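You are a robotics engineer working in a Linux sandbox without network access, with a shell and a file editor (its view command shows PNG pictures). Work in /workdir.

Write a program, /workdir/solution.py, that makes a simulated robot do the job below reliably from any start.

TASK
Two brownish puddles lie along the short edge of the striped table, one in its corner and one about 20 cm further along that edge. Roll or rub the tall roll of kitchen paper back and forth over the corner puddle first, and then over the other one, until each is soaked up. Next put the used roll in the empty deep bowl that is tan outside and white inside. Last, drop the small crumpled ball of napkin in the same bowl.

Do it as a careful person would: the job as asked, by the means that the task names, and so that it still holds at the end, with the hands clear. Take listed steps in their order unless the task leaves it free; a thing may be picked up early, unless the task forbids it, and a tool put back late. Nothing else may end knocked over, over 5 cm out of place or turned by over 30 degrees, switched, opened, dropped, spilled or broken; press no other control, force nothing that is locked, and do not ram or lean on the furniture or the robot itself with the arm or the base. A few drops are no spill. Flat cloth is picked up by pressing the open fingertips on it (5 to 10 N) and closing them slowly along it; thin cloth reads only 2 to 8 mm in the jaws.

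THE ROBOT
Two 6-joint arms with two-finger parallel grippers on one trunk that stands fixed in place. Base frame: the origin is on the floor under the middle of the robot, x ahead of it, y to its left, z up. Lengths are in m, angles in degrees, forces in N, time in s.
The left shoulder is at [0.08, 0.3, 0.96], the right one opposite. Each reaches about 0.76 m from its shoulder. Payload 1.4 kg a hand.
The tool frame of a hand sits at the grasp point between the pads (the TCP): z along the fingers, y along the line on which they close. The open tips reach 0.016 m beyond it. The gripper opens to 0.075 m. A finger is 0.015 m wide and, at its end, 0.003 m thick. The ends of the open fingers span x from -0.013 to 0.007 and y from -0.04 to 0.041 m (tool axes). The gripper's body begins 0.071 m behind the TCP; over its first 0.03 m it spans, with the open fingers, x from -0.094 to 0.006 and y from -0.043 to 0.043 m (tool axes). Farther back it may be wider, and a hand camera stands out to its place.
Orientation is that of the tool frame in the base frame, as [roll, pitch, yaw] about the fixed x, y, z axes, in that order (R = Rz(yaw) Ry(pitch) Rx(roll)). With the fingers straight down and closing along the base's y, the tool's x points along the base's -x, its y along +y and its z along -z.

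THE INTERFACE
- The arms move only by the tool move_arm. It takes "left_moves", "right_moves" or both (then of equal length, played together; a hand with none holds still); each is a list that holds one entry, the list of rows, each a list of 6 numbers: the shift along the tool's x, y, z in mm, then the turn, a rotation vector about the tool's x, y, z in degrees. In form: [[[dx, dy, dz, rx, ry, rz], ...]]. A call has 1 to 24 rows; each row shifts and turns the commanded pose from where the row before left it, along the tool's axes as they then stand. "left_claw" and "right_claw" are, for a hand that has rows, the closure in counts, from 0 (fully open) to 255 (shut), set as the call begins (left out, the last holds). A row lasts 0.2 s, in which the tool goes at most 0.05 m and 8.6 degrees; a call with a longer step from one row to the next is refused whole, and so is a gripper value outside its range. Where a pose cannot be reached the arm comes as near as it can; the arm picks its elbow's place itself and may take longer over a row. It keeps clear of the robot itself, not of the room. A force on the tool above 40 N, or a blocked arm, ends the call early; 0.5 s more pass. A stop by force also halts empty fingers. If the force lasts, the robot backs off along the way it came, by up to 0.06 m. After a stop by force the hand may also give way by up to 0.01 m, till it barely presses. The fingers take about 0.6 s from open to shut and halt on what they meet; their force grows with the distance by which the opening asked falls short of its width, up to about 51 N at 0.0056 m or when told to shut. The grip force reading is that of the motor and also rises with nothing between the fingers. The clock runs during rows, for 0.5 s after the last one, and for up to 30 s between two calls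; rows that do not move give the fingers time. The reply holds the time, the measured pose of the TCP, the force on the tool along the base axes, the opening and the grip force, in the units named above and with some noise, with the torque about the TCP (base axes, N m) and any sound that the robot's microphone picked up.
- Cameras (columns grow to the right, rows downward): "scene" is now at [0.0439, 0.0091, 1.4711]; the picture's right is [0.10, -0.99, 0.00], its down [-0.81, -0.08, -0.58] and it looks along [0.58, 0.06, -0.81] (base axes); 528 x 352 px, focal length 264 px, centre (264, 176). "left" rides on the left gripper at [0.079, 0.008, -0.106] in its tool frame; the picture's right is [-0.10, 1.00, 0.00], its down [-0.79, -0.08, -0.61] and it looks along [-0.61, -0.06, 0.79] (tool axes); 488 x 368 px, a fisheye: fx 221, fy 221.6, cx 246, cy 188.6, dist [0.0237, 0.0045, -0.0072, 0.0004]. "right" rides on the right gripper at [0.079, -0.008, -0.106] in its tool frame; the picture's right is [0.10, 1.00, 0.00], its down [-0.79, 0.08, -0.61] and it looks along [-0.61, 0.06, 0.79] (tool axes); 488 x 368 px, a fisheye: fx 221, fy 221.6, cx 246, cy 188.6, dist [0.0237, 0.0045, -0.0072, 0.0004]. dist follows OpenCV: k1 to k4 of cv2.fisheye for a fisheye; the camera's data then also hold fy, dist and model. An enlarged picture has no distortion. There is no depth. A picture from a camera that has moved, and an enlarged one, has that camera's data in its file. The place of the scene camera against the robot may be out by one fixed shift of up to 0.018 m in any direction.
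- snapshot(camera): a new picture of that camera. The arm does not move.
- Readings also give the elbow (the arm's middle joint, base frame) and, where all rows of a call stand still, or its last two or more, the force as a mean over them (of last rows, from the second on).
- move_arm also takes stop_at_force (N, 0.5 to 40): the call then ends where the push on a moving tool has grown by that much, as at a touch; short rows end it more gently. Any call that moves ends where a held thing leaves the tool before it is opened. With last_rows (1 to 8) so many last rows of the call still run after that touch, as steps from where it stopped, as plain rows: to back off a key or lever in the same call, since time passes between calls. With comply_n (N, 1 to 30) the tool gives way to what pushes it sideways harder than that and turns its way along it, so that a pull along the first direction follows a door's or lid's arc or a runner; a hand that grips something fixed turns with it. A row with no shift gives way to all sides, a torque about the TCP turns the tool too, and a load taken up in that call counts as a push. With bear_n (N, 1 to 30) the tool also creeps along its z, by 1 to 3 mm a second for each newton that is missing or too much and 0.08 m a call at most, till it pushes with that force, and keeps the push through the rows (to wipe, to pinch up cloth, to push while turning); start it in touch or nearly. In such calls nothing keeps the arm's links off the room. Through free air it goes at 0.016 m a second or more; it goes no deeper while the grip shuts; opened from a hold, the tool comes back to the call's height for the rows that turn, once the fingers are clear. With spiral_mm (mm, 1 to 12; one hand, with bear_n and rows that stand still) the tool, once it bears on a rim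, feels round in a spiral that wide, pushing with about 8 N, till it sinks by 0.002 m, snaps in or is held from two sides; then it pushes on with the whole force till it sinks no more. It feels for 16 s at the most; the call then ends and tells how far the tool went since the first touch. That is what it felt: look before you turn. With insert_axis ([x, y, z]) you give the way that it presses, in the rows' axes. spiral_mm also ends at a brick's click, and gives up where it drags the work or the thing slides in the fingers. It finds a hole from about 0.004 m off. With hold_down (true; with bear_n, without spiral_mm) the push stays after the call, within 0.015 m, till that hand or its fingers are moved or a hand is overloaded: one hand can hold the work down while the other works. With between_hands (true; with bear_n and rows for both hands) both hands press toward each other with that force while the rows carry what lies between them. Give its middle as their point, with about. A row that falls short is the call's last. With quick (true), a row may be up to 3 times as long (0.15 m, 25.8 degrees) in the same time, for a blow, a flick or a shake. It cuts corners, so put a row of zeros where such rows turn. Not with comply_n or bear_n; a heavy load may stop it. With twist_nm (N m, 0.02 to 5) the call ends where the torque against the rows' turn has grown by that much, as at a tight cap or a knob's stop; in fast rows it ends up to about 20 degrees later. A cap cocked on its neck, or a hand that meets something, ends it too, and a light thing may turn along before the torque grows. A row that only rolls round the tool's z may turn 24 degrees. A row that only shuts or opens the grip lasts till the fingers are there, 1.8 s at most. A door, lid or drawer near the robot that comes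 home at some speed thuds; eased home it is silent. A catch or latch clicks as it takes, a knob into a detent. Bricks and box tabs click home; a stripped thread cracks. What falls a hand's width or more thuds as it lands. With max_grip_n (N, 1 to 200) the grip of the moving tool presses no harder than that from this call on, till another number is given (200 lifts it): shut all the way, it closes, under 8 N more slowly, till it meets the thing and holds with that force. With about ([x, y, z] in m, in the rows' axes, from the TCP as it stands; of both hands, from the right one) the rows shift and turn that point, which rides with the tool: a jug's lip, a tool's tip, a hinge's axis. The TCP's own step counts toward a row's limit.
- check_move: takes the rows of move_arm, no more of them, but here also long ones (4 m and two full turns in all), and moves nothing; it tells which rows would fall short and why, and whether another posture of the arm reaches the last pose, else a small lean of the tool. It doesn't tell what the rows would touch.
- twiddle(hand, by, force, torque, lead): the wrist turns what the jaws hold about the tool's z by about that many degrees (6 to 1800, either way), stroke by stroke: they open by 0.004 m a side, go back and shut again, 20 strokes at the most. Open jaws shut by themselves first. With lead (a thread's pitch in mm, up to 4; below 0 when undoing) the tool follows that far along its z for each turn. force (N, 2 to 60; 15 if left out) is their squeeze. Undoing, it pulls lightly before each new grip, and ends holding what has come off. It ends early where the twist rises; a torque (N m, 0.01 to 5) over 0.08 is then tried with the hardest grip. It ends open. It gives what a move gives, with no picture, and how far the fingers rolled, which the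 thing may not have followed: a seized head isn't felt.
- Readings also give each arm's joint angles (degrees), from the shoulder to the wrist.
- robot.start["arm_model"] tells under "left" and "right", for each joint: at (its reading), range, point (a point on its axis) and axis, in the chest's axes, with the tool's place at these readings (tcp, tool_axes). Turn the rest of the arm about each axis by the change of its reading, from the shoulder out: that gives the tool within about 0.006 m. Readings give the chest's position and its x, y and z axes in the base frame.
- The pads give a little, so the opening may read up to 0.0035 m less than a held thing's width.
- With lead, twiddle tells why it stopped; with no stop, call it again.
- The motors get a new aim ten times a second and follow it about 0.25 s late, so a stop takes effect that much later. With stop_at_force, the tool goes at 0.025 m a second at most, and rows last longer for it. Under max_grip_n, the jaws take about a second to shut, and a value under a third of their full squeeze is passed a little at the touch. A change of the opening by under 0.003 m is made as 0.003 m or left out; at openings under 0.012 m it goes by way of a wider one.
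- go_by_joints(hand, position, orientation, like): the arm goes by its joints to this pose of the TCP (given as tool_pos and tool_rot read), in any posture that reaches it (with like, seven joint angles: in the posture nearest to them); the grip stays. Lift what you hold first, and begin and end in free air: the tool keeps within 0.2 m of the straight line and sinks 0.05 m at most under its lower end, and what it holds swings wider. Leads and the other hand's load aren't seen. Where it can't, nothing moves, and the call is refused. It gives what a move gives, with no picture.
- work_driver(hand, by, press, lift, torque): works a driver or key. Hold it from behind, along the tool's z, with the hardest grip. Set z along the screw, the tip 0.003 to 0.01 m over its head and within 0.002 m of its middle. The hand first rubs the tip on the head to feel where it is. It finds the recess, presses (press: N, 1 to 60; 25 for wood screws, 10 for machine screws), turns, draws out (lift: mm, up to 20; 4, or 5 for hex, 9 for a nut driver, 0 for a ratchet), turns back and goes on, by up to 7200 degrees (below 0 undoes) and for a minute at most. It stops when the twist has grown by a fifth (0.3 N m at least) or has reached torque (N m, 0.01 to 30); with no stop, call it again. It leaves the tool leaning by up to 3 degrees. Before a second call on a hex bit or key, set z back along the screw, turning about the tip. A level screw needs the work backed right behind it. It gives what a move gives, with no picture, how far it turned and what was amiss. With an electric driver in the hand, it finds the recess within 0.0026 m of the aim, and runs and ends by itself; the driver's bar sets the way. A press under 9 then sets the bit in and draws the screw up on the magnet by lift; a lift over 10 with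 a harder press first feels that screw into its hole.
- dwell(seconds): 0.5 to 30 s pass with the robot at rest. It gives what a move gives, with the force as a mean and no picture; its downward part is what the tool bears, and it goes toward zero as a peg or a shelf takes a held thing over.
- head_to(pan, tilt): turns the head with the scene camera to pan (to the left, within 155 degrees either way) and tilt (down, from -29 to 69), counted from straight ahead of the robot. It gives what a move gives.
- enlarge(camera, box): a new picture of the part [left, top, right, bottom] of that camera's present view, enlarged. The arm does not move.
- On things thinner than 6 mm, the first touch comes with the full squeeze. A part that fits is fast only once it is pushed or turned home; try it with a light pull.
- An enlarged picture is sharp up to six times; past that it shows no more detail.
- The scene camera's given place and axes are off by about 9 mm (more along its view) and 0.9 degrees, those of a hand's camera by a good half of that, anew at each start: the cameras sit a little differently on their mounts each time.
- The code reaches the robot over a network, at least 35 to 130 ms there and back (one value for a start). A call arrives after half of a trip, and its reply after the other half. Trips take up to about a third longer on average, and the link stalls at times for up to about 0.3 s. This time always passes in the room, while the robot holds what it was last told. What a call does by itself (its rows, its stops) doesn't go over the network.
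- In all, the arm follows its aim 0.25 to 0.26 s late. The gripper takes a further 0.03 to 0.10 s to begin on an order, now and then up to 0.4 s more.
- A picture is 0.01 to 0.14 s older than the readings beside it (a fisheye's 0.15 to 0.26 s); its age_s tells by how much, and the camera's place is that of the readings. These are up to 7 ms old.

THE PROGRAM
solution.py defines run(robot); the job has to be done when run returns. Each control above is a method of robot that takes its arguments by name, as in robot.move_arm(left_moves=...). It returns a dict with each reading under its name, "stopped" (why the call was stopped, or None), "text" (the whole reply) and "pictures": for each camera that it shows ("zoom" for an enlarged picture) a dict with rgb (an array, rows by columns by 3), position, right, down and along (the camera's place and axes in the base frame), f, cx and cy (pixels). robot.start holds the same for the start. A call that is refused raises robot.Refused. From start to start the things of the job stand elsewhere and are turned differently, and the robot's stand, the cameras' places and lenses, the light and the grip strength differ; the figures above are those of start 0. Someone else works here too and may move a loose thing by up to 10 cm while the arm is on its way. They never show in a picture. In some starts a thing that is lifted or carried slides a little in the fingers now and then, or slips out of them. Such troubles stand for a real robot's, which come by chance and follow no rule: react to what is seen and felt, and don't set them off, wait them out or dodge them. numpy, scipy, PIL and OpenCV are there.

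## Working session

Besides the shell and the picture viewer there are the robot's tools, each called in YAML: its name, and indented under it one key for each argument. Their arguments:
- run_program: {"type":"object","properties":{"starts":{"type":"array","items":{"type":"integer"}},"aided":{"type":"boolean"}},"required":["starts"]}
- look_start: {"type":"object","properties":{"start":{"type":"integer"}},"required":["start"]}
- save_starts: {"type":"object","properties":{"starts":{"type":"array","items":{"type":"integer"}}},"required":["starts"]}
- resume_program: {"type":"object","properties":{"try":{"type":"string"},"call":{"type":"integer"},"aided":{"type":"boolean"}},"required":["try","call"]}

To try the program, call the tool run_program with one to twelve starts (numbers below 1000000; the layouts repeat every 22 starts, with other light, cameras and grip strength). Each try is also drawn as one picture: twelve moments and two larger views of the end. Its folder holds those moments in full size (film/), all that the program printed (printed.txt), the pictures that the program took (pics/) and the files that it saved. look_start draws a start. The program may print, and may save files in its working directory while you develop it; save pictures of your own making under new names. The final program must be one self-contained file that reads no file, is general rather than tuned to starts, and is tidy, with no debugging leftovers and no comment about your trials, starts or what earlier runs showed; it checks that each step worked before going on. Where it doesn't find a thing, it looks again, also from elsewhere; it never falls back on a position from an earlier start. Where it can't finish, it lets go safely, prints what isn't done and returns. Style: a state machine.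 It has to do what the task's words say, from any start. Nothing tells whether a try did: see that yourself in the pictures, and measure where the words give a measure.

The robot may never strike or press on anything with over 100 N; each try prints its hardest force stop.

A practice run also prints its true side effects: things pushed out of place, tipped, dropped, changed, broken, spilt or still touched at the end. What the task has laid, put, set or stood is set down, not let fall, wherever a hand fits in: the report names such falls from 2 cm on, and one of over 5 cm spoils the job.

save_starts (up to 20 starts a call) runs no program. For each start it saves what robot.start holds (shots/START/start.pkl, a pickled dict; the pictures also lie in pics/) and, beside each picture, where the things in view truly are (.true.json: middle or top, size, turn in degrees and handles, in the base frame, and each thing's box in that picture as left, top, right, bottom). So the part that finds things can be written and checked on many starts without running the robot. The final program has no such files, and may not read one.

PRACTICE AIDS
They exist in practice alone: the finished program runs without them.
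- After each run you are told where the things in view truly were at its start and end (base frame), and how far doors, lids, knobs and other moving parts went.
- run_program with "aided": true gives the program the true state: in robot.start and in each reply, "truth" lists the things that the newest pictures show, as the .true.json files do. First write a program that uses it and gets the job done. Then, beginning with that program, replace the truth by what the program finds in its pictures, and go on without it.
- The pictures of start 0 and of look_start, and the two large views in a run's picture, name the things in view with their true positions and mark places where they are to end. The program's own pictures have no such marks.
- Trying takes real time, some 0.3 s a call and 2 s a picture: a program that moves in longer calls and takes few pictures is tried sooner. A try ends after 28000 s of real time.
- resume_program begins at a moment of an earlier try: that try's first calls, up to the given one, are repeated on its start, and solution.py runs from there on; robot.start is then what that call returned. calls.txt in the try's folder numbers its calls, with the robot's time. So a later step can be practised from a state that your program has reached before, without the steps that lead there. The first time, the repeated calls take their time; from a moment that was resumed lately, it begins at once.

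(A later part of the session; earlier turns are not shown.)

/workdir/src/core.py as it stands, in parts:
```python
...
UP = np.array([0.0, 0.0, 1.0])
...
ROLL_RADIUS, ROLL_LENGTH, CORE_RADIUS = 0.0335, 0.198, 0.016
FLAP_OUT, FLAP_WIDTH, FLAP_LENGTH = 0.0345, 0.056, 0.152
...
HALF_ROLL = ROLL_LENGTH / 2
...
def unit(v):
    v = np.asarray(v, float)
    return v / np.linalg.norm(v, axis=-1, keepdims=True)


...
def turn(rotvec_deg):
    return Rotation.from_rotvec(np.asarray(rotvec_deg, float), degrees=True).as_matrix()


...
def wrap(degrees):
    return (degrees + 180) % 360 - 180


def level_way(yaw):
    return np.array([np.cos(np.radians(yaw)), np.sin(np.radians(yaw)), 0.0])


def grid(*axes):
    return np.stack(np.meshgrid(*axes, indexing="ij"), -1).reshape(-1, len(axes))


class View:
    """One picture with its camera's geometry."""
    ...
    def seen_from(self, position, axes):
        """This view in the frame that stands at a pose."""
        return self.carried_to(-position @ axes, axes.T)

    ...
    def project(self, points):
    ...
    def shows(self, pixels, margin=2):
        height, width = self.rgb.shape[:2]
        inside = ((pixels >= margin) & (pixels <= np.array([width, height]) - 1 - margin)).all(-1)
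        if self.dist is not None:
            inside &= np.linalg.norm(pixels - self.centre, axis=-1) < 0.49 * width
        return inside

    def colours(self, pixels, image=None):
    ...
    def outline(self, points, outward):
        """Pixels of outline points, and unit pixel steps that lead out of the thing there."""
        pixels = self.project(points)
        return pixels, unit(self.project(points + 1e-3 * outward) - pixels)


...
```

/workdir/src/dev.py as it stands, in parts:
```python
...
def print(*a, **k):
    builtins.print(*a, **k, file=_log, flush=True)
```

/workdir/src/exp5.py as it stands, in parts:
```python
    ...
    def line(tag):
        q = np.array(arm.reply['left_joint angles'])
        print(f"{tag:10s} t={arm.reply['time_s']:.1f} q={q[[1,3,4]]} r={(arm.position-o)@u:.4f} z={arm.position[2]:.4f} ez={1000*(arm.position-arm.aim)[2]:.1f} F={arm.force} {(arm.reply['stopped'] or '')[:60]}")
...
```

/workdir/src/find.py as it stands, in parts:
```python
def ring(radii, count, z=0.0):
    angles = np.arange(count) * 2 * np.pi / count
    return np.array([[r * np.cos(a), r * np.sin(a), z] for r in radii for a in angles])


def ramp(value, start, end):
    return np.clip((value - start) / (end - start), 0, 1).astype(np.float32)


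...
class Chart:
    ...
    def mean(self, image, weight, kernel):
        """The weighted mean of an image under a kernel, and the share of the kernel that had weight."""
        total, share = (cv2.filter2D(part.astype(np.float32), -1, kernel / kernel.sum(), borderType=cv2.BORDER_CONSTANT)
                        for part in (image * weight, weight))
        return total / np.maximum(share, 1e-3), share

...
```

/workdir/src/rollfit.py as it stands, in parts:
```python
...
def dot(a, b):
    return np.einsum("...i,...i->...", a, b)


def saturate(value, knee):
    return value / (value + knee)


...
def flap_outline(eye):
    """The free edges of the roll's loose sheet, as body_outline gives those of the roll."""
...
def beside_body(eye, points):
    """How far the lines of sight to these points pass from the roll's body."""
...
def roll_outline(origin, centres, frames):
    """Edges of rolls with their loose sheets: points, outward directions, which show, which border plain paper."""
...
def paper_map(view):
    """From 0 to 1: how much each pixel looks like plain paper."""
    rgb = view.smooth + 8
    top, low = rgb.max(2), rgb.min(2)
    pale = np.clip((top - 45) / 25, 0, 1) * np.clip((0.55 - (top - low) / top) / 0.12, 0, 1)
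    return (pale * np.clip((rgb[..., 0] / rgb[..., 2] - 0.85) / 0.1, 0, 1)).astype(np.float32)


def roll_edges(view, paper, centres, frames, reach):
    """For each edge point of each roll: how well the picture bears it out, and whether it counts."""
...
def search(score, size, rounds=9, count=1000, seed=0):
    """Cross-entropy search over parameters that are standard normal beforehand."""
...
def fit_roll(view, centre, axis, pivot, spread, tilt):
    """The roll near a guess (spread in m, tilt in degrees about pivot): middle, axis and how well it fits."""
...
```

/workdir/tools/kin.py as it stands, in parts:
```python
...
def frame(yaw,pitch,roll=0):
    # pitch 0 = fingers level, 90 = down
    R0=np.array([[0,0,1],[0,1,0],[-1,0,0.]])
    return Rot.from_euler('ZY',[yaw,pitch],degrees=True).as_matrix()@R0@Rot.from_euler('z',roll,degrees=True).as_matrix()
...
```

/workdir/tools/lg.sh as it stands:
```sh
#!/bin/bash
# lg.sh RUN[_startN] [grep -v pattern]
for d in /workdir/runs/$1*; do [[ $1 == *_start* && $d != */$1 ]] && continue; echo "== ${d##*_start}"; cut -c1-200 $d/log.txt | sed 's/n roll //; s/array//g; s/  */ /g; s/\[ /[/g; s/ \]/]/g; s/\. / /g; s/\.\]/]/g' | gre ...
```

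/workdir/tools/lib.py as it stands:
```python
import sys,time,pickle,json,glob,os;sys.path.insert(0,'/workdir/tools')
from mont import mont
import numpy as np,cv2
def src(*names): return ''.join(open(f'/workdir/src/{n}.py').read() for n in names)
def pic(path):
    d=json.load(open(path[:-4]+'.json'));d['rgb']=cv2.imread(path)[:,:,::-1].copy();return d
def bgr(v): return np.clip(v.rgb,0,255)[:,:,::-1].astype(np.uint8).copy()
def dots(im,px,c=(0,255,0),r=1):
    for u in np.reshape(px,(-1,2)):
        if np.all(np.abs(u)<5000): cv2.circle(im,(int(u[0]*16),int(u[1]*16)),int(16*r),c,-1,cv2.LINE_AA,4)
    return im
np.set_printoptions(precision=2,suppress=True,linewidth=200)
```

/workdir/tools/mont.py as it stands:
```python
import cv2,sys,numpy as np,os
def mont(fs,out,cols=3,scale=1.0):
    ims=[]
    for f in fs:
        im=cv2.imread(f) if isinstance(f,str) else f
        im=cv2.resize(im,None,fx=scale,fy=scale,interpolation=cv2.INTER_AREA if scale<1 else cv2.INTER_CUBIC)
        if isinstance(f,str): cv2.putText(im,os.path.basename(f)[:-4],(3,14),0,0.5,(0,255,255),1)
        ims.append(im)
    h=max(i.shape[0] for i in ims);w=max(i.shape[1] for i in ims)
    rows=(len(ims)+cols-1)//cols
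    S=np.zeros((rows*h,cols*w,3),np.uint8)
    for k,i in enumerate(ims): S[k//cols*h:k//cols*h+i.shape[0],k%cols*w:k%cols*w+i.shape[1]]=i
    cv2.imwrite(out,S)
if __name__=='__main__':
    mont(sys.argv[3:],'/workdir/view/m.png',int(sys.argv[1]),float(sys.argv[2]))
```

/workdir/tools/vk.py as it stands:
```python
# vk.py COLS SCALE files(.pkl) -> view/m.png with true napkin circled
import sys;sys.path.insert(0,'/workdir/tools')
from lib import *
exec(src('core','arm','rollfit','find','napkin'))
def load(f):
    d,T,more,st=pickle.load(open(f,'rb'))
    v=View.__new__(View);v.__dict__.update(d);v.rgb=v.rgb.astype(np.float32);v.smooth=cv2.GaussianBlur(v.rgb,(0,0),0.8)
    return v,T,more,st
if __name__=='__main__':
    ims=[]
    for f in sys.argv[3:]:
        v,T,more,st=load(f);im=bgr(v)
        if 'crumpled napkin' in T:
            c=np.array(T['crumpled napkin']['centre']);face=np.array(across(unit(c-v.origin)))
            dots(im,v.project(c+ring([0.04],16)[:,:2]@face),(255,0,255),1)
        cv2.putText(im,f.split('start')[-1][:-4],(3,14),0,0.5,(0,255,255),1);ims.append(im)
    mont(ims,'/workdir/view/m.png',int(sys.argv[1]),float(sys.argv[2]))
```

```bash
cd /workdir; cat > /tmp/fs.py <<'E'
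import sys;sys.path.insert(0,'/workdir/tools')
from vk import *
def unpack(d):
    v=View.__new__(View);v.__dict__.update(d);v.rgb=v.rgb.astype(np.float32);v.smooth=cv2.GaussianBlur(v.rgb,(0,0),0.8);return v
WAYS=np.arange(0,360,4)
def terms(view,centre,frame):
    frames=frame@turn(np.outer(WAYS,UP)); back=frames.transpose(0,2,1)
    eye=((view.origin-centre)@frames)[:,None]
    log=np.log(view.smooth+10)
    hue=log-log.mean(2,keepdims=True)
    body=view.project(centre+np.outer(np.linspace(-.07,.07,8),frame[:,2])[:,None]+ring([0.02],6)@frame.T).reshape(-1,2)
    own=np.median(view.colours(body[view.shows(body)],hue),0)
    slope=np.hypot(cv2.Sobel(log,-1,1,0),cv2.Sobel(log,-1,0,1)).mean(2)/8
    plain=ramp(np.linalg.norm(hue-own,axis=2),0.16,0.08)*ramp(slope,0.05,0.02)
    pts=grid([FLAP_OUT],np.linspace(0.1,0.95,10)*FLAP_WIDTH,0.004+np.linspace(-.47,.47,12)*FLAP_LENGTH)
    px=view.project(centre+pts@back)
    facing=np.abs(unit(pts-eye)[...,0])
    beside=(beside_body(eye,pts+0*eye)>0.003)&view.shows(px)
    A=((view.colours(px,plain)-0.5)*beside*facing).mean(1)
    flap,outw=flap_outline(eye)
    pixels,out=view.outline(centre+flap@back,outw@back)
    step=lambda a,b:np.linalg.norm(view.colours(pixels+a*out,log)-view.colours(pixels+b*out,log),axis=-1)
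    edge=np.max([step(k-1.5,k+1.5) for k in(-1.5,0,1.5)],0)
    rough=step(-4,-7)
    clear=beside_body(eye,flap)
    front=(clear<-0.004)&(dot(flap[...,:2],eye[...,:2])>ROLL_RADIUS**2)&view.shows(pixels)
    B=((saturate(edge,0.1)-0.45)*front).mean(1)
    C=((saturate(edge,0.25)*view.colours(pixels-4*out,plain)-0.2)*(clear>0.003)*view.shows(pixels)).mean(1)
    return np.array([A,B,C])
if __name__=='__main__':
    R=[x for x in pickle.load(open('/tmp/flapdata.pkl','rb')) if x[1]]
    im=np.full((12*75,2*800,3),255,np.uint8)
    for i,(d,views) in enumerate(R):
        tot=0;y0=(i%12)*75+45;x0=(i//12)*800
        true=(views[0][4]-105)%360
        use=[w for w in views if abs(wrap(w[4]-views[0][4]))<3][:4]
        for tag,v,c,a,yaw in use:
            fr=turn(np.degrees(np.cross(UP,a)))
            tot=tot+terms(unpack(v),c,fr)
        tot=tot/len(use)
        S=np.array([2,1,1])@tot
        for t,col,th in list(zip(tot*[[2],[1],[1]],[(255,0,0),(0,170,0),(0,170,255)],[1,1,1]))+[(S,(0,0,0),2)]:
            cv2.polylines(im,[np.column_stack([x0+WAYS*2.1,y0-t*70]).astype(np.int32)],False,col,th)
        cv2.line(im,(int(x0+true*2.1),y0-40),(int(x0+true*2.1),y0+25),(0,0,255),2);cv2.putText(im,d[5:],(x0,y0-30),0,.4,(0,0,0))
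        print(d[5:],wrap(WAYS[np.argmax(S)]-true),round(S.max(),2),end='; ')
    cv2.imwrite('view/m.png',im)
E
time python3 /tmp/fs.py
```

```text
006_start0 5.0 0.13; 006_start1 7.0 0.23; 006_start10 1.0 0.43; 006_start2 -40.0 0.01; 006_start3 -6.0 0.15; 006_start4 -2.0 0.18; 006_start5 -3.0 0.31; 006_start6 2.0 0.13; 006_start7 3.0 0.39; 006_start8 -5.0 0.27; 006_start9 5.0 0.35; 020_start1 -141.0 0.04; 020_start10 -3.0 0.25; 020_start100 3.0 0.14; 020_start101 -171.0 0.01; 020_start102 9.0 0.48; 020_start103 1.0 0.26; 020_start104 -4.0 0.45; 020_start105 29.0 0.03; 020_start12 3.0 0.15; 020_start17 153.0 0.02; 020_start21 0.0 0.09; 020_start7 3.0 0.42; 
real	0m3.011s
user	0m2.634s
sys	0m0.573s
```

View /workdir/view/m.png

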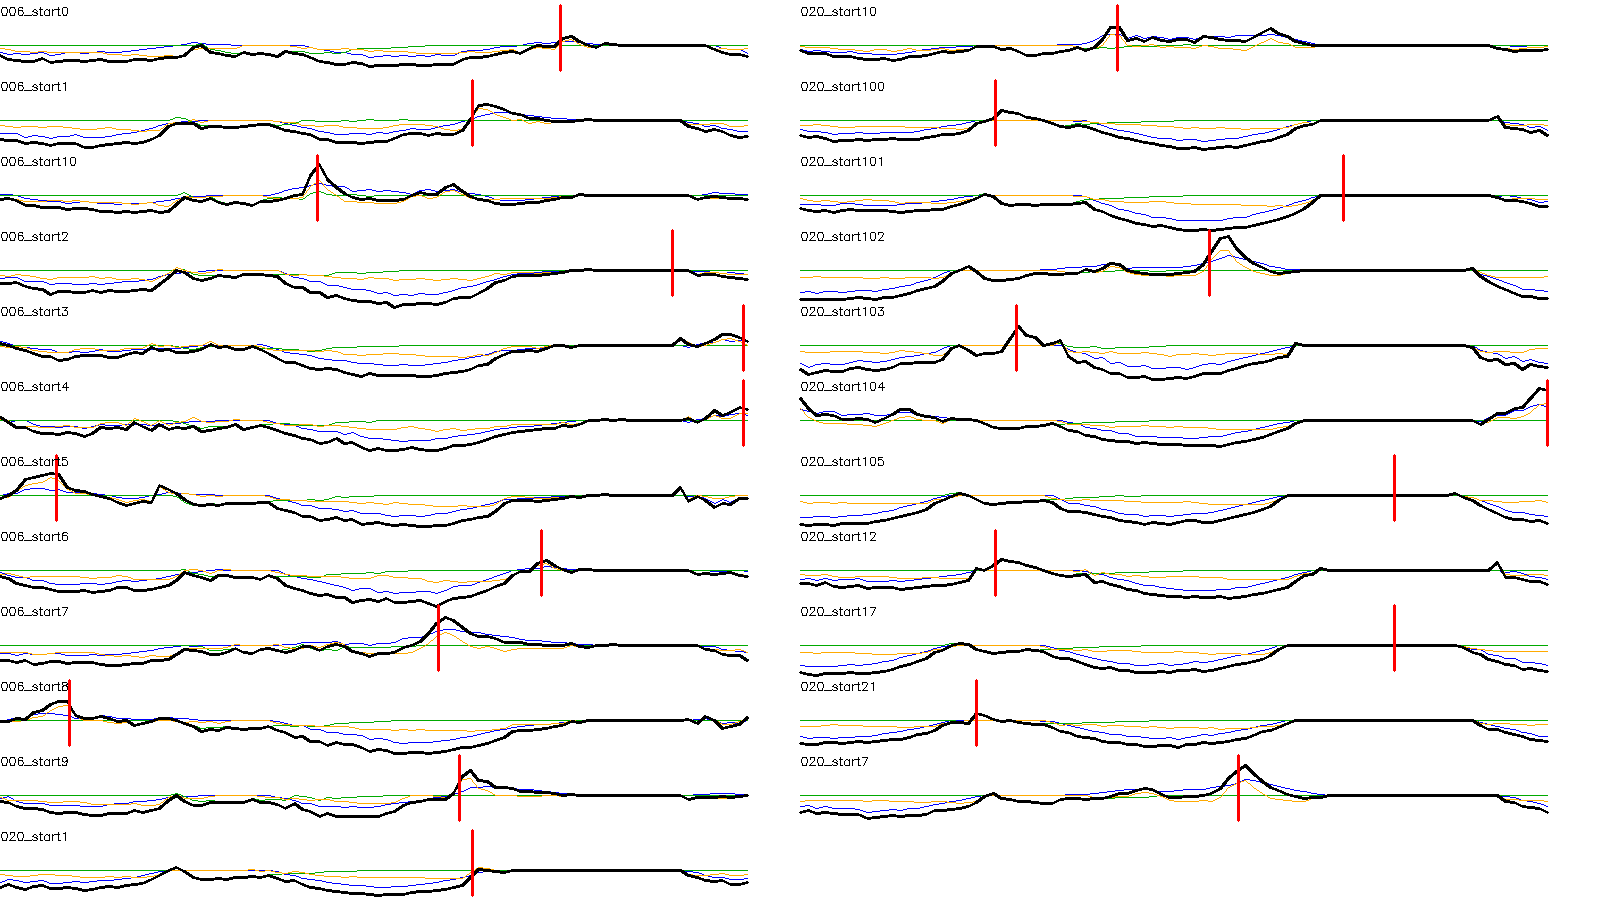

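```bash
cd /workdir; cat > /tmp/h.py <<'E'
import sys;sys.path.insert(0,'/workdir/tools')
from vk import *
exec(src('hands'))
from multiprocessing import Pool
SY=float(sys.argv[1]) if len(sys.argv)>1 else 0.76
def job(f):
    v,T,more,st=load(f);p,A=st['pose'];v=v.seen_from(p,A)
    S=np.array([1,SY,1]);w=copy(v);w.origin=v.origin/S;w.axes=v.axes*S[:,None]
    c0,a0=st['hold']
    c,a,q=fit_roll(w,c0,a0,np.zeros(3),0.004,8)
    C,F=fit_roll.last
    t=(np.array(T['kitchen roll']['centre'])-p)@A
    def pd(c,a): 
        pitch=np.degrees(np.arctan2(-a[2],-a[0]));return pitch,(c@a+HALF_ROLL+0.007/np.cos(np.radians(pitch)))*1000,1000*(c@np.cross([0,1,0],a))
    im=bgr(v);P,O,free,plain=roll_outline(w.origin,C,F);dots(im,w.project(P[0][free[0]]),(0,255,0),0.9)
    return f,q,pd(c0,a0),pd(c,a),(c-t)*1000,(c0-t)*1000,im[:240,130:370]
if __name__=='__main__':
    fs=[]
    for s in (12,105,17,10,103,1,7,21,104,101,102,100): fs+=sorted(glob.glob(f'runs/020_start{s}/*_hold.pkl'))[:9]
    with Pool(2) as P: R=P.map(job,fs)
    pickle.dump(R,open('/tmp/hr.pkl','wb'))
    last=None
    for f,q,o,n,e,e0,im in R:
        d=f.split('/')[1][9:]
        if d!=last: print('\n'+d,end=': ');last=d
        print(f"[{o[0]:.0f},{o[1]:.0f}>{n[0]:.0f},{n[1]:.0f},{n[2]:.0f} q{q*100:.0f} e{e[0]:.0f},{e[1]:.0f},{e[2]:.0f}]",end=' ')
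    print('\nsd',np.std([r[4] for r in R],0),np.mean([r[4] for r in R],0),np.mean([r[1] for r in R]))
E
time python3 /tmp/h.py 0.76
```

```text
12: [20,24>22,13,5 q34 e7,-5,12] [20,24>19,23,3 q13 e1,-5,2] [37,20>52,26,-7 q35 e-19,4,19] [37,20>51,24,-9 q27 e-14,-7,19] [37,20>52,28,-6 q21 e-22,2,19] [37,20>52,24,-3 q20 e-22,-1,27] [37,20>55,24,-7 q22 e-22,1,26] [37,20>50,22,-3 q17 e-19,4,23] [37,20>51,27,-2 q13 e-34,-6,32] 
105: [15,20>14,20,3 q25 e-5,7,7] [15,20>17,21,3 q28 e-2,9,8] [37,17>50,23,-11 q25 e-13,1,14] [37,17>50,23,-11 q29 e-12,-2,13] [37,17>58,26,-3 q23 e-33,-7,22] [37,17>36,4,-8 q41 e-4,1,6] [37,17>45,1,-12 q47 e-5,2,4] [37,17>55,5,-16 q45 e-1,3,0] [37,17>52,3,-11 q36 e-2,4,1] 
17: [14,18>12,21,-0 q28 e-6,9,5] [14,18>11,14,-6 q32 e6,4,-1] [36,19>35,17,-10 q37 e5,3,-1] [36,19>35,17,-10 q35 e7,3,-1] [36,19>38,17,-12 q42 e3,3,-1] [36,19>39,10,-8 q37 e-4,1,8] [36,19>41,11,-9 q37 e-6,1,9] [36,19>39,10,-9 q43 e-5,1,7] [36,19>36,2,-9 q45 e-5,1,6] 
10: [-7,16>-10,16,-3 q26 e-4,-4,-3] [-7,16>-13,11,2 q20 e4,-4,-2] [36,16>43,20,-8 q36 e-4,-6,4] [36,16>56,22,-4 q30 e-22,9,22] [36,16>35,16,-11 q34 e4,-1,-4] [36,16>47,23,-12 q34 e-11,-11,5] [36,16>33,17,-6 q30 e-5,-8,7] 
103: [25,18>23,15,-10 q38 e2,-3,-4] [25,18>27,19,-7 q44 e-4,2,3] [25,18>23,16,-10 q45 e3,-0,-3] [25,18>20,15,-9 q48 e3,-1,-4] [25,18>25,17,-10 q41 e-3,-6,2] [25,18>22,14,-10 q45 e3,1,-2] [25,18>20,17,-7 q36 e-3,3,4] [25,18>19,18,-6 q37 e-4,3,4] [25,18>21,15,9 q43 e-8,7,23] 
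1: [11,13>11,11,-14 q37 e-0,-2,-1] [11,13>9,14,-9 q30 e-4,3,3] [35,18>50,22,-8 q29 e-18,-10,19] [35,18>54,30,-9 q38 e-23,7,18] [35,18>46,25,-4 q30 e-20,-2,19] [35,18>35,20,-9 q28 e-9,2,13] [35,18>42,20,-4 q36 e-13,-3,12] [35,18>45,19,-4 q36 e-15,-5,14] 
7: [37,21>56,25,0 q30 e-24,11,26] [37,21>55,27,-4 q29 e-21,10,21] [37,21>55,28,-0 q28 e-26,-3,23] [37,21>36,22,-0 q33 e-6,7,6] [37,21>45,25,-6 q33 e-7,5,6] [37,21>44,25,-6 q37 e-7,13,4] 
21: [-6,20>-7,12,4 q18 e12,1,3] [-6,20>-6,19,2 q13 e7,3,2] [37,19>51,20,-1 q27 e-12,-7,17] [37,19>56,25,-6 q36 e-15,12,16] [37,19>51,23,-0 q26 e-14,-6,14] [37,19>41,20,-3 q33 e-2,-0,5] [37,19>41,20,-1 q41 e-2,3,7] 
104: [24,17>21,13,-13 q39 e5,-1,-8] [24,17>22,14,-13 q42 e5,2,-5] [24,17>24,16,-13 q44 e1,-2,-0] [24,17>24,18,-7 q38 e-4,-1,3] 
101: [24,19>22,16,-7 q43 e2,0,-5] [24,19>22,16,-6 q39 e4,-0,-4] [37,17>48,20,-9 q37 e-9,-6,9] [37,17>53,24,-8 q33 e-17,4,15] [37,17>34,16,-8 q45 e3,1,-3] [37,17>34,17,-7 q41 e2,6,-3] 
102: [24,19>24,22,-5 q29 e-4,1,2] [24,19>26,21,-10 q35 e1,4,3] [24,19>23,23,-5 q32 e-4,4,4] [24,19>24,22,-7 q36 e-5,-1,5] [24,19>24,21,-8 q32 e-6,10,2] 
100: [17,19>17,11,1 q37 e7,-4,8] [17,19>16,16,-5 q27 e3,5,1] [36,17>55,25,-9 q30 e-22,3,19] [36,17>37,17,-8 q42 e-1,-1,2] [36,17>50,22,-2 q26 e-19,-4,17] [36,17>48,21,1 q26 e-21,-12,19] [36,17>54,19,-3 q18 e-27,-8,26] [36,17>36,15,-1 q25 e-8,1,8] [36,17>31,15,-6 q30 e-9,-1,7] 
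sd [10.11  5.18  9.25] [-7.04  0.55  8.04] 0.3289320939600401
real	0m32.042s
user	0m58.390s
sys	0m3.559s
```

```bash
cd /workdir; cat > /tmp/m.py <<'E'
import sys;sys.path.insert(0,'/workdir/tools')
from lib import *
R=pickle.load(open('/tmp/hr.pkl','rb'))
from collections import defaultdict
g=defaultdict(list)
for r in R: g[r[0].split('/')[1][9:]].append(r)
ims=[]
for s,k in (('12',0),('12',2),('105',2),('105',5),('105',7),('17',2),('17',8),('10',3),('103',1),('1',3),('7',0),('21',0),('21',2),('101',3),('102',2),('100',2),('100',3),('104',1)):
    r=g[s][k];im=r[-1].copy();cv2.putText(im,f"{s} {r[3][0]:.0f} {r[3][1]:.0f}",(3,230),0,0.5,(0,255,255),1);ims.append(im)
mont(ims,'view/m.png',6,1.1)
E
python3 /tmp/m.py
```

```text
(no output)
```

View /workdir/view/m.png

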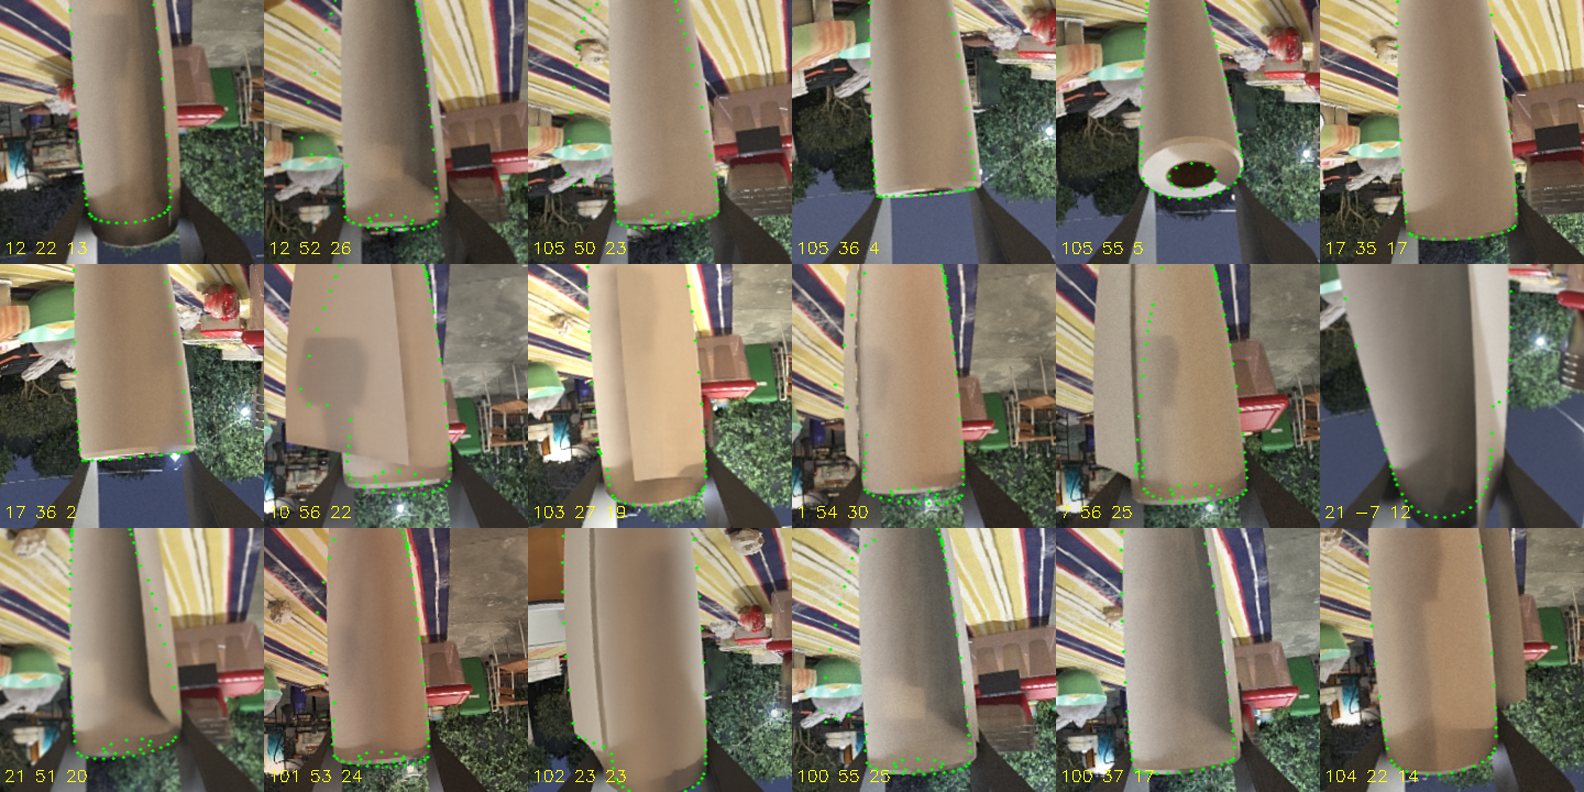

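```bash
cd /workdir; cat > /tmp/h2.py <<'E'
import sys;sys.path.insert(0,'/workdir/tools')
from vk import *
from multiprocessing import Pool
def data():
    out=[]
    for s in (12,105,17,10,103,1,7,21,104,101,102,100):
        yaw=None;n=0
        for f in sorted(glob.glob(f'/workdir/runs/020_start{s}/*_hold.pkl')+glob.glob(f'/workdir/runs/020_start{s}/*_near.pkl')):
            v,T,more,st=load(f);p,A=st['pose']
            if f.endswith('near.pkl'): side=level_way(T['kitchen roll']['yaw']-105)@A;continue
            n+=1
            if n>8: break
            c0,a0=st['hold'];x=unit(side-a0*(a0@side))
            out.append((s,v.seen_from(p,A),c0,np.column_stack([x,np.cross(a0,x),a0]),(np.array(T['kitchen roll']['centre'])-p)@A))
    return out
def fit_held(view,centre,frame,SY,SX=1.0,PAST=0.002,prior=0.004):
    axis=frame[:,2];y=np.array([0,1.,0]);ahead=unit(np.cross(y,axis))
    S=np.eye(3)+(SY-1)*np.outer(y,y)+(SX-1)*np.outer(ahead,ahead)
    w=copy(view);w.origin=np.linalg.solve(S,view.origin);w.axes=S@view.axes
    paper=paper_map(view)
    def poses(x):
        R=turn(np.outer(10*x[:,0],y)+np.outer(2*x[:,1],ahead))
        c=centre+np.outer(0.007*x[:,2],axis)+np.outer(PAST*x[:,3],ahead)+np.outer(0.0015*x[:,4],y)
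        return np.einsum('nij,nj->ni',R,c),R@frame@turn(np.outer(10*x[:,5],UP))
    def score(x,progress):
        e,c=roll_edges(w,paper,*poses(x),reach=4.0-2.7*progress)
        e,c=e[:,:64],c[:,:64]
        return (e*c).sum(1)/np.maximum(c.sum(1),15)-prior*dot(x,x)
    C,F=poses(search(score,6)[None]);e,c=roll_edges(w,paper,C,F,1.5)
    return C[0],F[0],float((e*c)[:,:64].sum()/max(c[:,:64].sum(),15)),w
def pd(c,a): 
    pitch=np.degrees(np.arctan2(-a[2],-a[0]));return pitch,(c@a+HALF_ROLL+0.007/np.cos(np.radians(pitch)))*1000,1000*(c@np.cross([0,1,0],a))
D=data()
def job(a):
    i,args=a;s,v,c0,f0,t=D[i]
    c,f,q,w=fit_held(v,c0,f0,*args)
    im=bgr(v);P,O,free,plain=roll_outline(w.origin,c[None],f[None]);dots(im,w.project(P[0][free[0]]),(0,255,0),0.9)
    return s,q,pd(c0,f0[:,2]),pd(c,f[:,2]),(c-t)*1000,(c0-t)*1000,im[:240,130:370]
if __name__=='__main__':
  with Pool(2) as P:
    for args in eval(sys.argv[1]):
        R=P.map(job,[(i,args) for i in range(len(D))])
        if len(sys.argv)>2:
          last=None
          for d,q,o,n,e,e0,im in R:
            if d!=last: print('\n',d,end=': ');last=d
            print(f"[{o[0]:.0f},{o[1]:.0f}>{n[0]:.0f},{n[1]:.0f},{n[2]:.0f} q{q*100:.0f} e{e[0]:.0f},{e[1]:.0f},{e[2]:.0f}]",end=' ')
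          pickle.dump(R,open('/tmp/hr.pkl','wb'))
        E=np.array([r[4] for r in R]);print(args,'sd',E.std(0),'mean',E.mean(0),'max',np.abs(E).max(0),'q',np.mean([r[1] for r in R]).round(3),'past',np.mean([r[3][2] for r in R]).round(1))
E
time python3 /tmp/h2.py "[(0.78,1),(0.82,1),(0.86,1),(0.9,1),(0.78,1.1),(0.82,1.1),(0.78,1.2)]"
```

```text
(0.78, 1) sd [8.65 3.66 8.06] mean [0.74 0.46 1.12] max [28.75 10.85 25.53] q 0.38 past -5.6
(0.82, 1) sd [9.69 3.66 9.34] mean [-0.4  -0.13  3.22] max [29.07 10.38 29.82] q 0.399 past -4.1
(0.86, 1) sd [10.08  3.7  11.15] mean [-0.86 -0.61  5.31] max [27.6   9.49 35.49] q 0.403 past -2.2
(0.9, 1) sd [11.47  4.53 14.57] mean [-1.68 -0.87  8.14] max [26.54 12.3  42.53] q 0.383 past -0.2
(0.78, 1.1) sd [9.42 3.58 7.91] mean [1.71 0.36 2.09] max [29.57 10.99 23.42] q 0.385 past -5.2
(0.82, 1.1) sd [10.27  3.54  8.82] mean [-0.45 -0.17  4.74] max [27.79 10.21 32.41] q 0.398 past -3.5
(0.78, 1.2) sd [10.03  3.39  7.31] mean [1.9  0.44 3.52] max [33.18 11.19 23.39] q 0.387 past -4.9
real	3m10.440s
user	5m40.880s
sys	0m19.144s
```

```bash
cd /workdir; python3 /tmp/h2.py "[(0.82,1)]" v; sed -i "s/g\[r\[0\].split('\/')\[1\]\[9:\]\]/g[str(r[0])]/; s/('17',8)/('17',7)/" /tmp/m.py; python3 /tmp/m.py
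```

```text
 12: [20,24>16,6,-2 q34 e19,2,-3] [20,24>21,3,-2 q31 e20,1,6] [37,20>34,19,-2 q39 e-3,-1,5] [37,20>45,24,-7 q39 e-10,-2,13] [37,20>38,21,-6 q36 e-5,-1,6] [37,20>42,23,-7 q38 e-9,-5,12] [37,20>33,18,-8 q38 e1,-2,1] [37,20>41,23,-6 q37 e-10,2,11] 
 105: [15,20>20,6,0 q31 e6,4,16] [15,20>14,9,2 q30 e10,5,6] [37,17>43,21,-3 q42 e-11,5,12] [37,17>44,21,-4 q36 e-10,1,12] [37,17>39,14,-4 q40 e-5,2,6] [37,17>39,4,-2 q41 e-10,1,15] [37,17>40,0,-3 q44 e-5,3,4] [37,17>49,1,-4 q50 e-1,2,3] 
 17: [14,18>13,18,-2 q31 e-4,6,5] [14,18>12,20,1 q31 e-2,5,5] [36,19>32,18,-3 q43 e3,2,2] [36,19>33,17,-2 q34 e3,3,3] [36,19>38,17,-4 q48 e-2,3,5] [36,19>40,10,-3 q41 e-9,1,14] [36,19>40,11,-4 q42 e-9,2,13] [36,19>39,10,-5 q38 e-7,2,10] 
 10: [-7,16>-11,13,-2 q24 e-2,-8,-5] [-7,16>-11,6,0 q34 e9,-6,-3] [36,16>43,20,-3 q37 e-8,-2,8] [36,16>45,20,-2 q50 e-11,2,11] [36,16>45,21,-3 q36 e-13,-5,12] [36,16>31,14,-5 q36 e4,0,-5] [36,16>29,14,-5 q26 e-1,-9,3] 
 103: [25,18>45,16,-8 q43 e-16,-8,30] [25,18>20,18,-2 q49 e-0,-1,-2] [25,18>19,16,-4 q53 e2,1,-3] [25,18>18,16,-5 q52 e2,-2,-4] [25,18>10,11,-4 q49 e6,-8,-12] [25,18>11,1,-4 q54 e17,-4,-10] [25,18>1,-0,-3 q60 e16,-6,-21] [25,18>2,0,-4 q60 e16,-6,-19] 
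 1: [11,13>11,15,-8 q36 e-6,-3,5] [11,13>10,7,-10 q36 e3,-0,5] [35,18>46,22,-6 q34 e-15,-2,15] [35,18>35,18,-5 q48 e-3,1,6] [35,18>39,21,-10 q35 e-8,-1,7] [35,18>29,16,-8 q34 e-2,-2,7] [35,18>41,19,-7 q32 e-10,-2,10] [35,18>41,20,-6 q38 e-10,6,7] 
 7: [37,21>37,22,-3 q36 e-1,0,4] [37,21>37,21,-4 q37 e-1,1,4] [37,21>33,20,-5 q41 e2,2,-1] [37,21>27,16,-6 q30 e8,0,-7] [37,21>46,24,-6 q32 e-7,3,6] [37,21>45,24,-5 q46 e-9,10,7] 
 21: [-6,20>-5,1,-0 q40 e23,2,1] [-6,20>-4,-3,-0 q44 e29,5,1] [37,19>52,19,-2 q46 e-12,-3,18] [37,19>48,21,-0 q42 e-9,1,13] [37,19>51,20,-2 q46 e-10,-0,16] [37,19>50,20,-2 q42 e-12,-2,17] [37,19>49,17,-2 q41 e-6,4,16] 
 104: [24,17>17,13,-7 q37 e4,1,-9] [24,17>23,18,-5 q44 e-1,-1,2] [24,17>22,18,-6 q44 e-3,-2,2] [24,17>25,19,-7 q39 e-5,1,4] 
 101: [24,19>10,13,-0 q40 e8,-3,-18] [24,19>11,13,0 q37 e9,-3,-14] [37,17>24,10,-1 q43 e13,-4,-11] [37,17>26,11,-1 q43 e12,-2,-9] [37,17>31,16,-2 q51 e2,-1,-2] [37,17>31,16,-1 q51 e1,4,-2] 
 102: [24,19>7,11,-6 q41 e12,-6,-22] [24,19>15,16,-6 q37 e8,-1,-9] [24,19>22,23,-6 q33 e-4,0,3] [24,19>19,20,-6 q33 e-2,-5,-0] [24,19>22,21,-8 q37 e-4,7,-0] 
 100: [17,19>11,4,-5 q43 e18,4,-5] [17,19>16,3,-6 q36 e17,3,2] [36,17>39,19,-5 q38 e-6,-1,5] [36,17>37,18,-5 q34 e-3,0,4] [36,17>38,18,-5 q49 e-2,0,2] [36,17>40,17,-7 q34 e-5,-2,6] [36,17>48,20,-6 q37 e-19,-3,17] [36,17>35,13,-7 q38 e-1,5,2] (0.82, 1) sd [9.69 3.66 9.34] mean [-0.4  -0.13  3.22] max [29.07 10.38 29.82] q 0.399 past -4.1
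```

View /workdir/view/m.png

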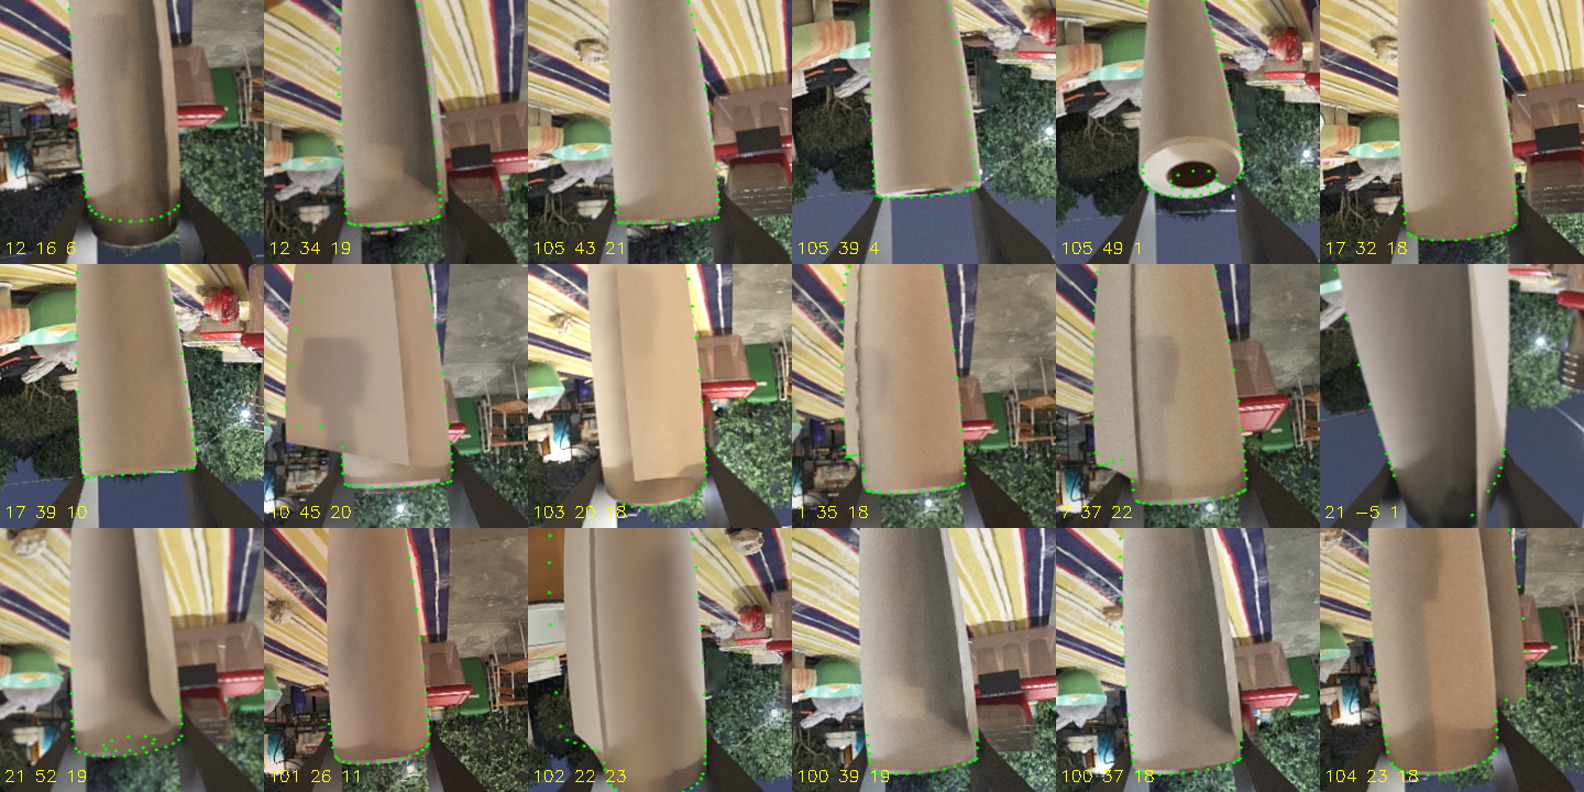

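```bash
cd /workdir; cat > /tmp/h3.py <<'E'
import sys;sys.argv=sys.argv[:1];sys.path.insert(0,'/tmp')
from h2 import *
def likeness(view,points):
    log=np.log(view.smooth+10);hue=log-log.mean(2,keepdims=True)
    px=view.project(points);own=np.median(view.colours(px[view.shows(px)],hue),0)
    slope=np.hypot(cv2.Sobel(log,-1,1,0),cv2.Sobel(log,-1,0,1)).mean(2)/8
    return ramp(np.linalg.norm(hue-own,axis=2),0.22,0.1),slope
def rim(view,c,F):
    a=F[:,2];ahead=unit(np.cross([0,1.,0],a))
    ahead*=np.sign(ahead[2])
    ang=np.radians(np.linspace(-35,35,9))
    arc=np.outer(-np.cos(ang)*ROLL_RADIUS,ahead)+np.outer(np.sin(ang)*0.026,[0,1,0])
    s=np.arange(-0.04,0.02,0.0005)
    P=c+arc+(HALF_ROLL+s)[:,None,None]*a
    like,slope=likeness(view,P[:30].reshape(-1,3))
    px=view.project(P);L=view.colours(px,like).mean(1);G=np.median(view.colours(px,slope),1)
    k=10
    step=np.convolve(L,np.r_[-np.ones(k),np.ones(k)]/k,'same');step[-k:]=0
    cum=np.cumsum(L-0.6)/20
    sc=cum+0*step+np.minimum(G,0.15)*3
    return s[np.argmax(sc)]*1000,px[np.argmax(sc)]
last=None;R=[]
for s,v,c0,f0,t in D:
    d,px=rim(v,c0,f0)
    if s!=last: print('\n',s,end=': ');last=s
    o=pd(c0,f0[:,2]);print(f"[{o[0]:.0f},{o[1]:.0f}: {d:.1f}]",end=' ')
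    R.append((s,0,o,(o[0],d),0,0,dots(bgr(v),px)[40:280,130:370]))
pickle.dump(R,open('/tmp/hr.pkl','wb'))
E
python3 /tmp/h3.py; python3 /tmp/m.py
```

```text
 12: [20,24: -3.5] [20,24: -3.5] [37,20: 3.0] [37,20: 2.5] [37,20: 5.5] [37,20: 0.0] [37,20: 2.0] [37,20: 0.0] 
 105: [15,20: -2.0] [15,20: -3.5] [37,17: 2.0] [37,17: 5.0] [37,17: -4.0] [37,17: -11.5] [37,17: -19.5] [37,17: -23.5] 
 17: [14,18: -0.5] [14,18: -1.0] [36,19: 1.0] [36,19: 1.0] [36,19: -2.0] [36,19: -10.0] [36,19: -9.0] [36,19: -10.0] 
 10: [-7,16: -2.5] [-7,16: 1.5] [36,16: 0.5] [36,16: 1.0] [36,16: 1.0] [36,16: 1.5] [36,16: 3.0] 
 103: [25,18: 0.0] [25,18: 0.5] [25,18: 0.5] [25,18: 2.0] [25,18: 1.0] [25,18: 0.0] [25,18: 2.0] [25,18: 3.0] 
 1: [11,13: 0.5] [11,13: 2.0] [35,18: 1.0] [35,18: 1.0] [35,18: 2.5] [35,18: 4.0] [35,18: -3.0] [35,18: -2.0] 
 7: [37,21: 0.5] [37,21: 0.0] [37,21: 1.5] [37,21: 0.0] [37,21: -2.0] [37,21: -2.5] 
 21: [-6,20: -6.0] [-6,20: -6.5] [37,19: -0.5] [37,19: -0.5] [37,19: 0.0] [37,19: -1.0] [37,19: -2.5] 
 104: [24,17: 0.0] [24,17: 0.0] [24,17: 1.0] [24,17: -0.5] 
 101: [24,19: -1.5] [24,19: -1.0] [37,17: 1.0] [37,17: 0.0] [37,17: 2.5] [37,17: 2.0] 
 102: [24,19: 2.5] [24,19: 3.5] [24,19: 4.5] [24,19: 3.5] [24,19: 3.0] 
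 100: [17,19: -2.5] [17,19: -3.0] [36,17: 1.0] [36,17: 1.0] [36,17: 0.0] [36,17: -1.0] [36,17: -2.0] [36,17: -2.0] 
```

View /workdir/view/m.png

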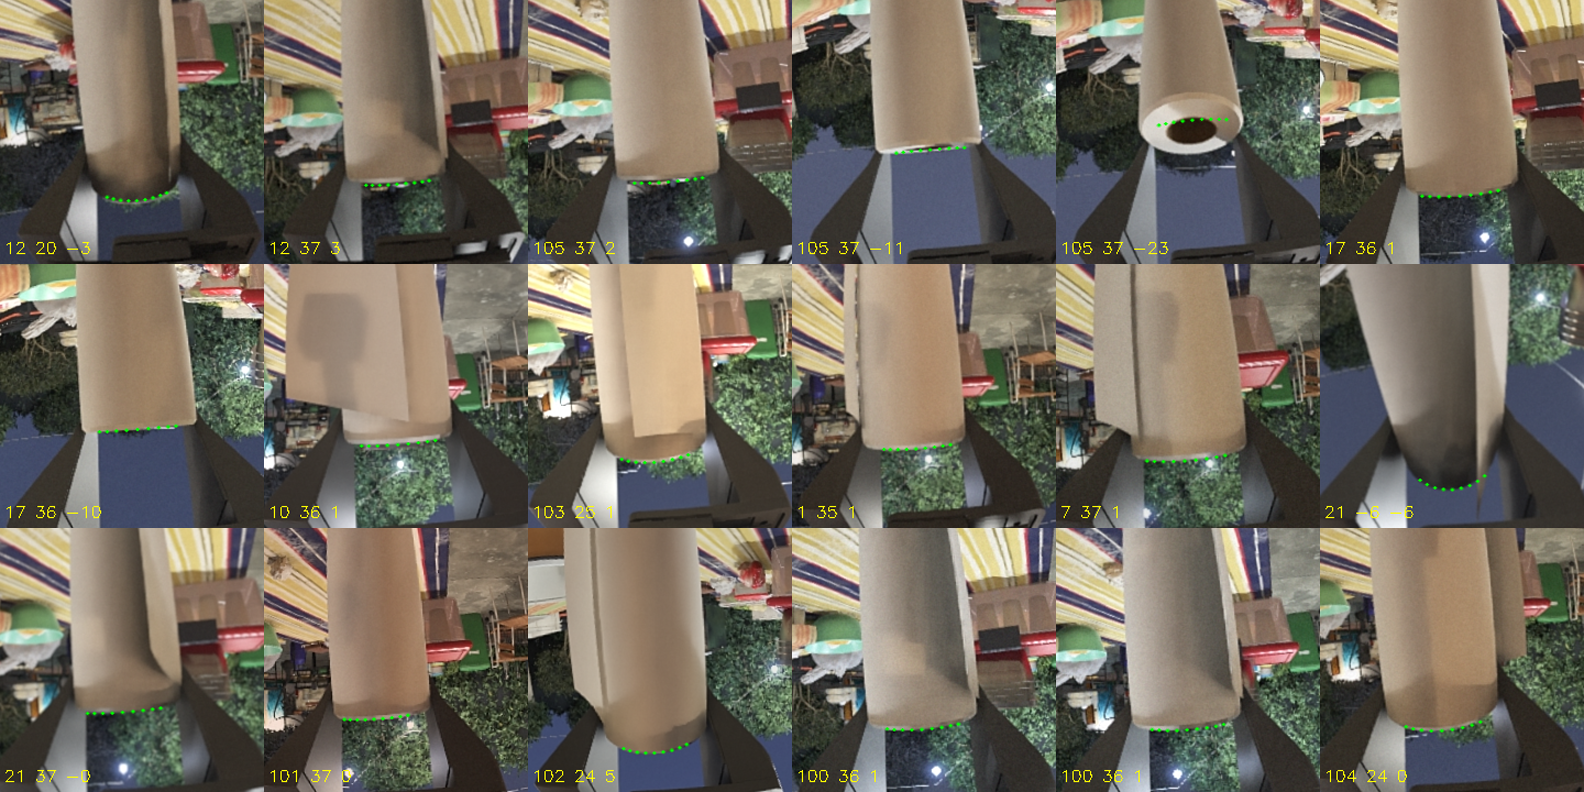

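```bash
cd /workdir; cp -r src /tmp/src_v1; tools/lg.sh 020_start103 'napkin[?!]|see bowl|standing|puddles|check hold' | head -32; tools/lg.sh 020_start100 'napkin[?!]|see bowl|standing|puddles|check hold' | tail -22
```

```text
== 103
START 0
SURVEY 3
 bowl [0.474 -0.173 0.85] 0.93 err [-16 7]
 see roll [0.686 0.069 0.935] [0.006 0.008 1] 0.41 err [6 1]
CALIBRATE 4
 study [0.678 0.059 0.976] [-3.258 2.384] 0.39
 study [0.68 0.062 0.95] [-0.136 0.336] 0.4
 see roll [0.703 0.071 0.925] [-0.007 0.013 1] 0.46 err [23 3]
SURVEY 15
 bowl [0.474 -0.173 0.85] 0.94 err [-16 7]
 see roll [0.688 0.07 0.934] [0 0.008 1] 0.43 err [8 2]
CALIBRATE 17
 study [0.679 0.062 0.949] [0.427 -0.192] 0.4
 study [0.68 0.063 0.949] [-0.201 -0.262] 0.41
 see roll [0.707 0.071 0.922] [-0.006 0.012 1] 0.46 err [27 3]
SURVEY 28
 bowl [0.474 -0.173 0.85] 0.94 err [-16 7]
 see roll [0.698 0.07 0.929] [-0.013 0.007 1] 0.46 err [18 2]
CALIBRATE 30
 study [0.68 0.062 0.949] [0.543 -0.33] 0.39
 study [0.681 0.062 0.95] [-0.029 -0.127] 0.41
 see roll [0.708 0.071 0.921] [-0.01 0.007 1] 0.47 err [28 3]
 shift [-22.546 -8.373 24.278] cal 4.3 1.4
SURVEY 40
 bowl [0.465 -0.188 0.85] 0.92 err [-25 -8]
 see roll [0.685 0.063 0.946] [-0.009 0.011 1] 0.47 err [5 -5]
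TAKE_ROLL 42
 plan [0.932 -0.362 0] [0 0 1] 24.0 0.002
 near [0.684 0.06 1.05] [-0.337 -0.061 -0.001] 0.52
 near [0.682 0.063 1.051] [-0.367 -0.067 -0.001] 0.49
 sunk [2.5 -0.1 -0.5]
 ~ 201 IN HAND [83 0 46] -> [84 -5 46] tilt 35 gap 0.0495
 ~ 206 IN HAND [84 -5 46] -> [89 -3 36] tilt 23 gap 0.0495
 in bowl True 0.052
 true [0.548, -0.215, 0.993] tilt 23 in hand [89.6 -3.1 33.4]
STOW_ROLL 211
 ~ 218 IN HAND [89 -3 36] -> [92 -4 30] tilt 20 gap 0.0495
 ~ 218 l bowl moved [590 -230 915] -> [583 -223 915] tilt 0 gap 0.0495
 ~ 220 l bowl moved [583 -223 915] -> [578 -221 915] tilt 0 gap 0.0495
 in bowl True 0.016
 true [0.546, -0.216, 0.957] tilt 19 in hand [91.2 -4.3 30.7]
 ~ 227 moved [544 -217 958] -> [581 -212 954] tilt 1 gap 0.0749
SURVEY 227
 bowl [0.572 -0.217 0.85] 0.79 err [-6 4]
 roll in bowl [0.572 -0.189 0.958] [-0 -0.174 0.985] 1.56 err [-7 23]
TAKE_NAPKIN 232
 pinch 0.019 [0.621 0.027 0.872] [0.669 -0.324 -0.669]
 true napkin [0.624, 0.024, 0.87] tilt 0 in hand [1.1 2.3 1.5]
DROP_NAPKIN 256
 drop [-0.044 -0.025 0.237]
 true napkin [0.528, -0.243, 1.084] tilt 42 in hand [2.7 -1.2 -1]
 crinkled 0.12204641103744507 nap at [-0.046 -0.006 0.022]
 lookout [0.519 0.088 1.11] [0.512 -0.505 -0.695] 442 124 66
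```

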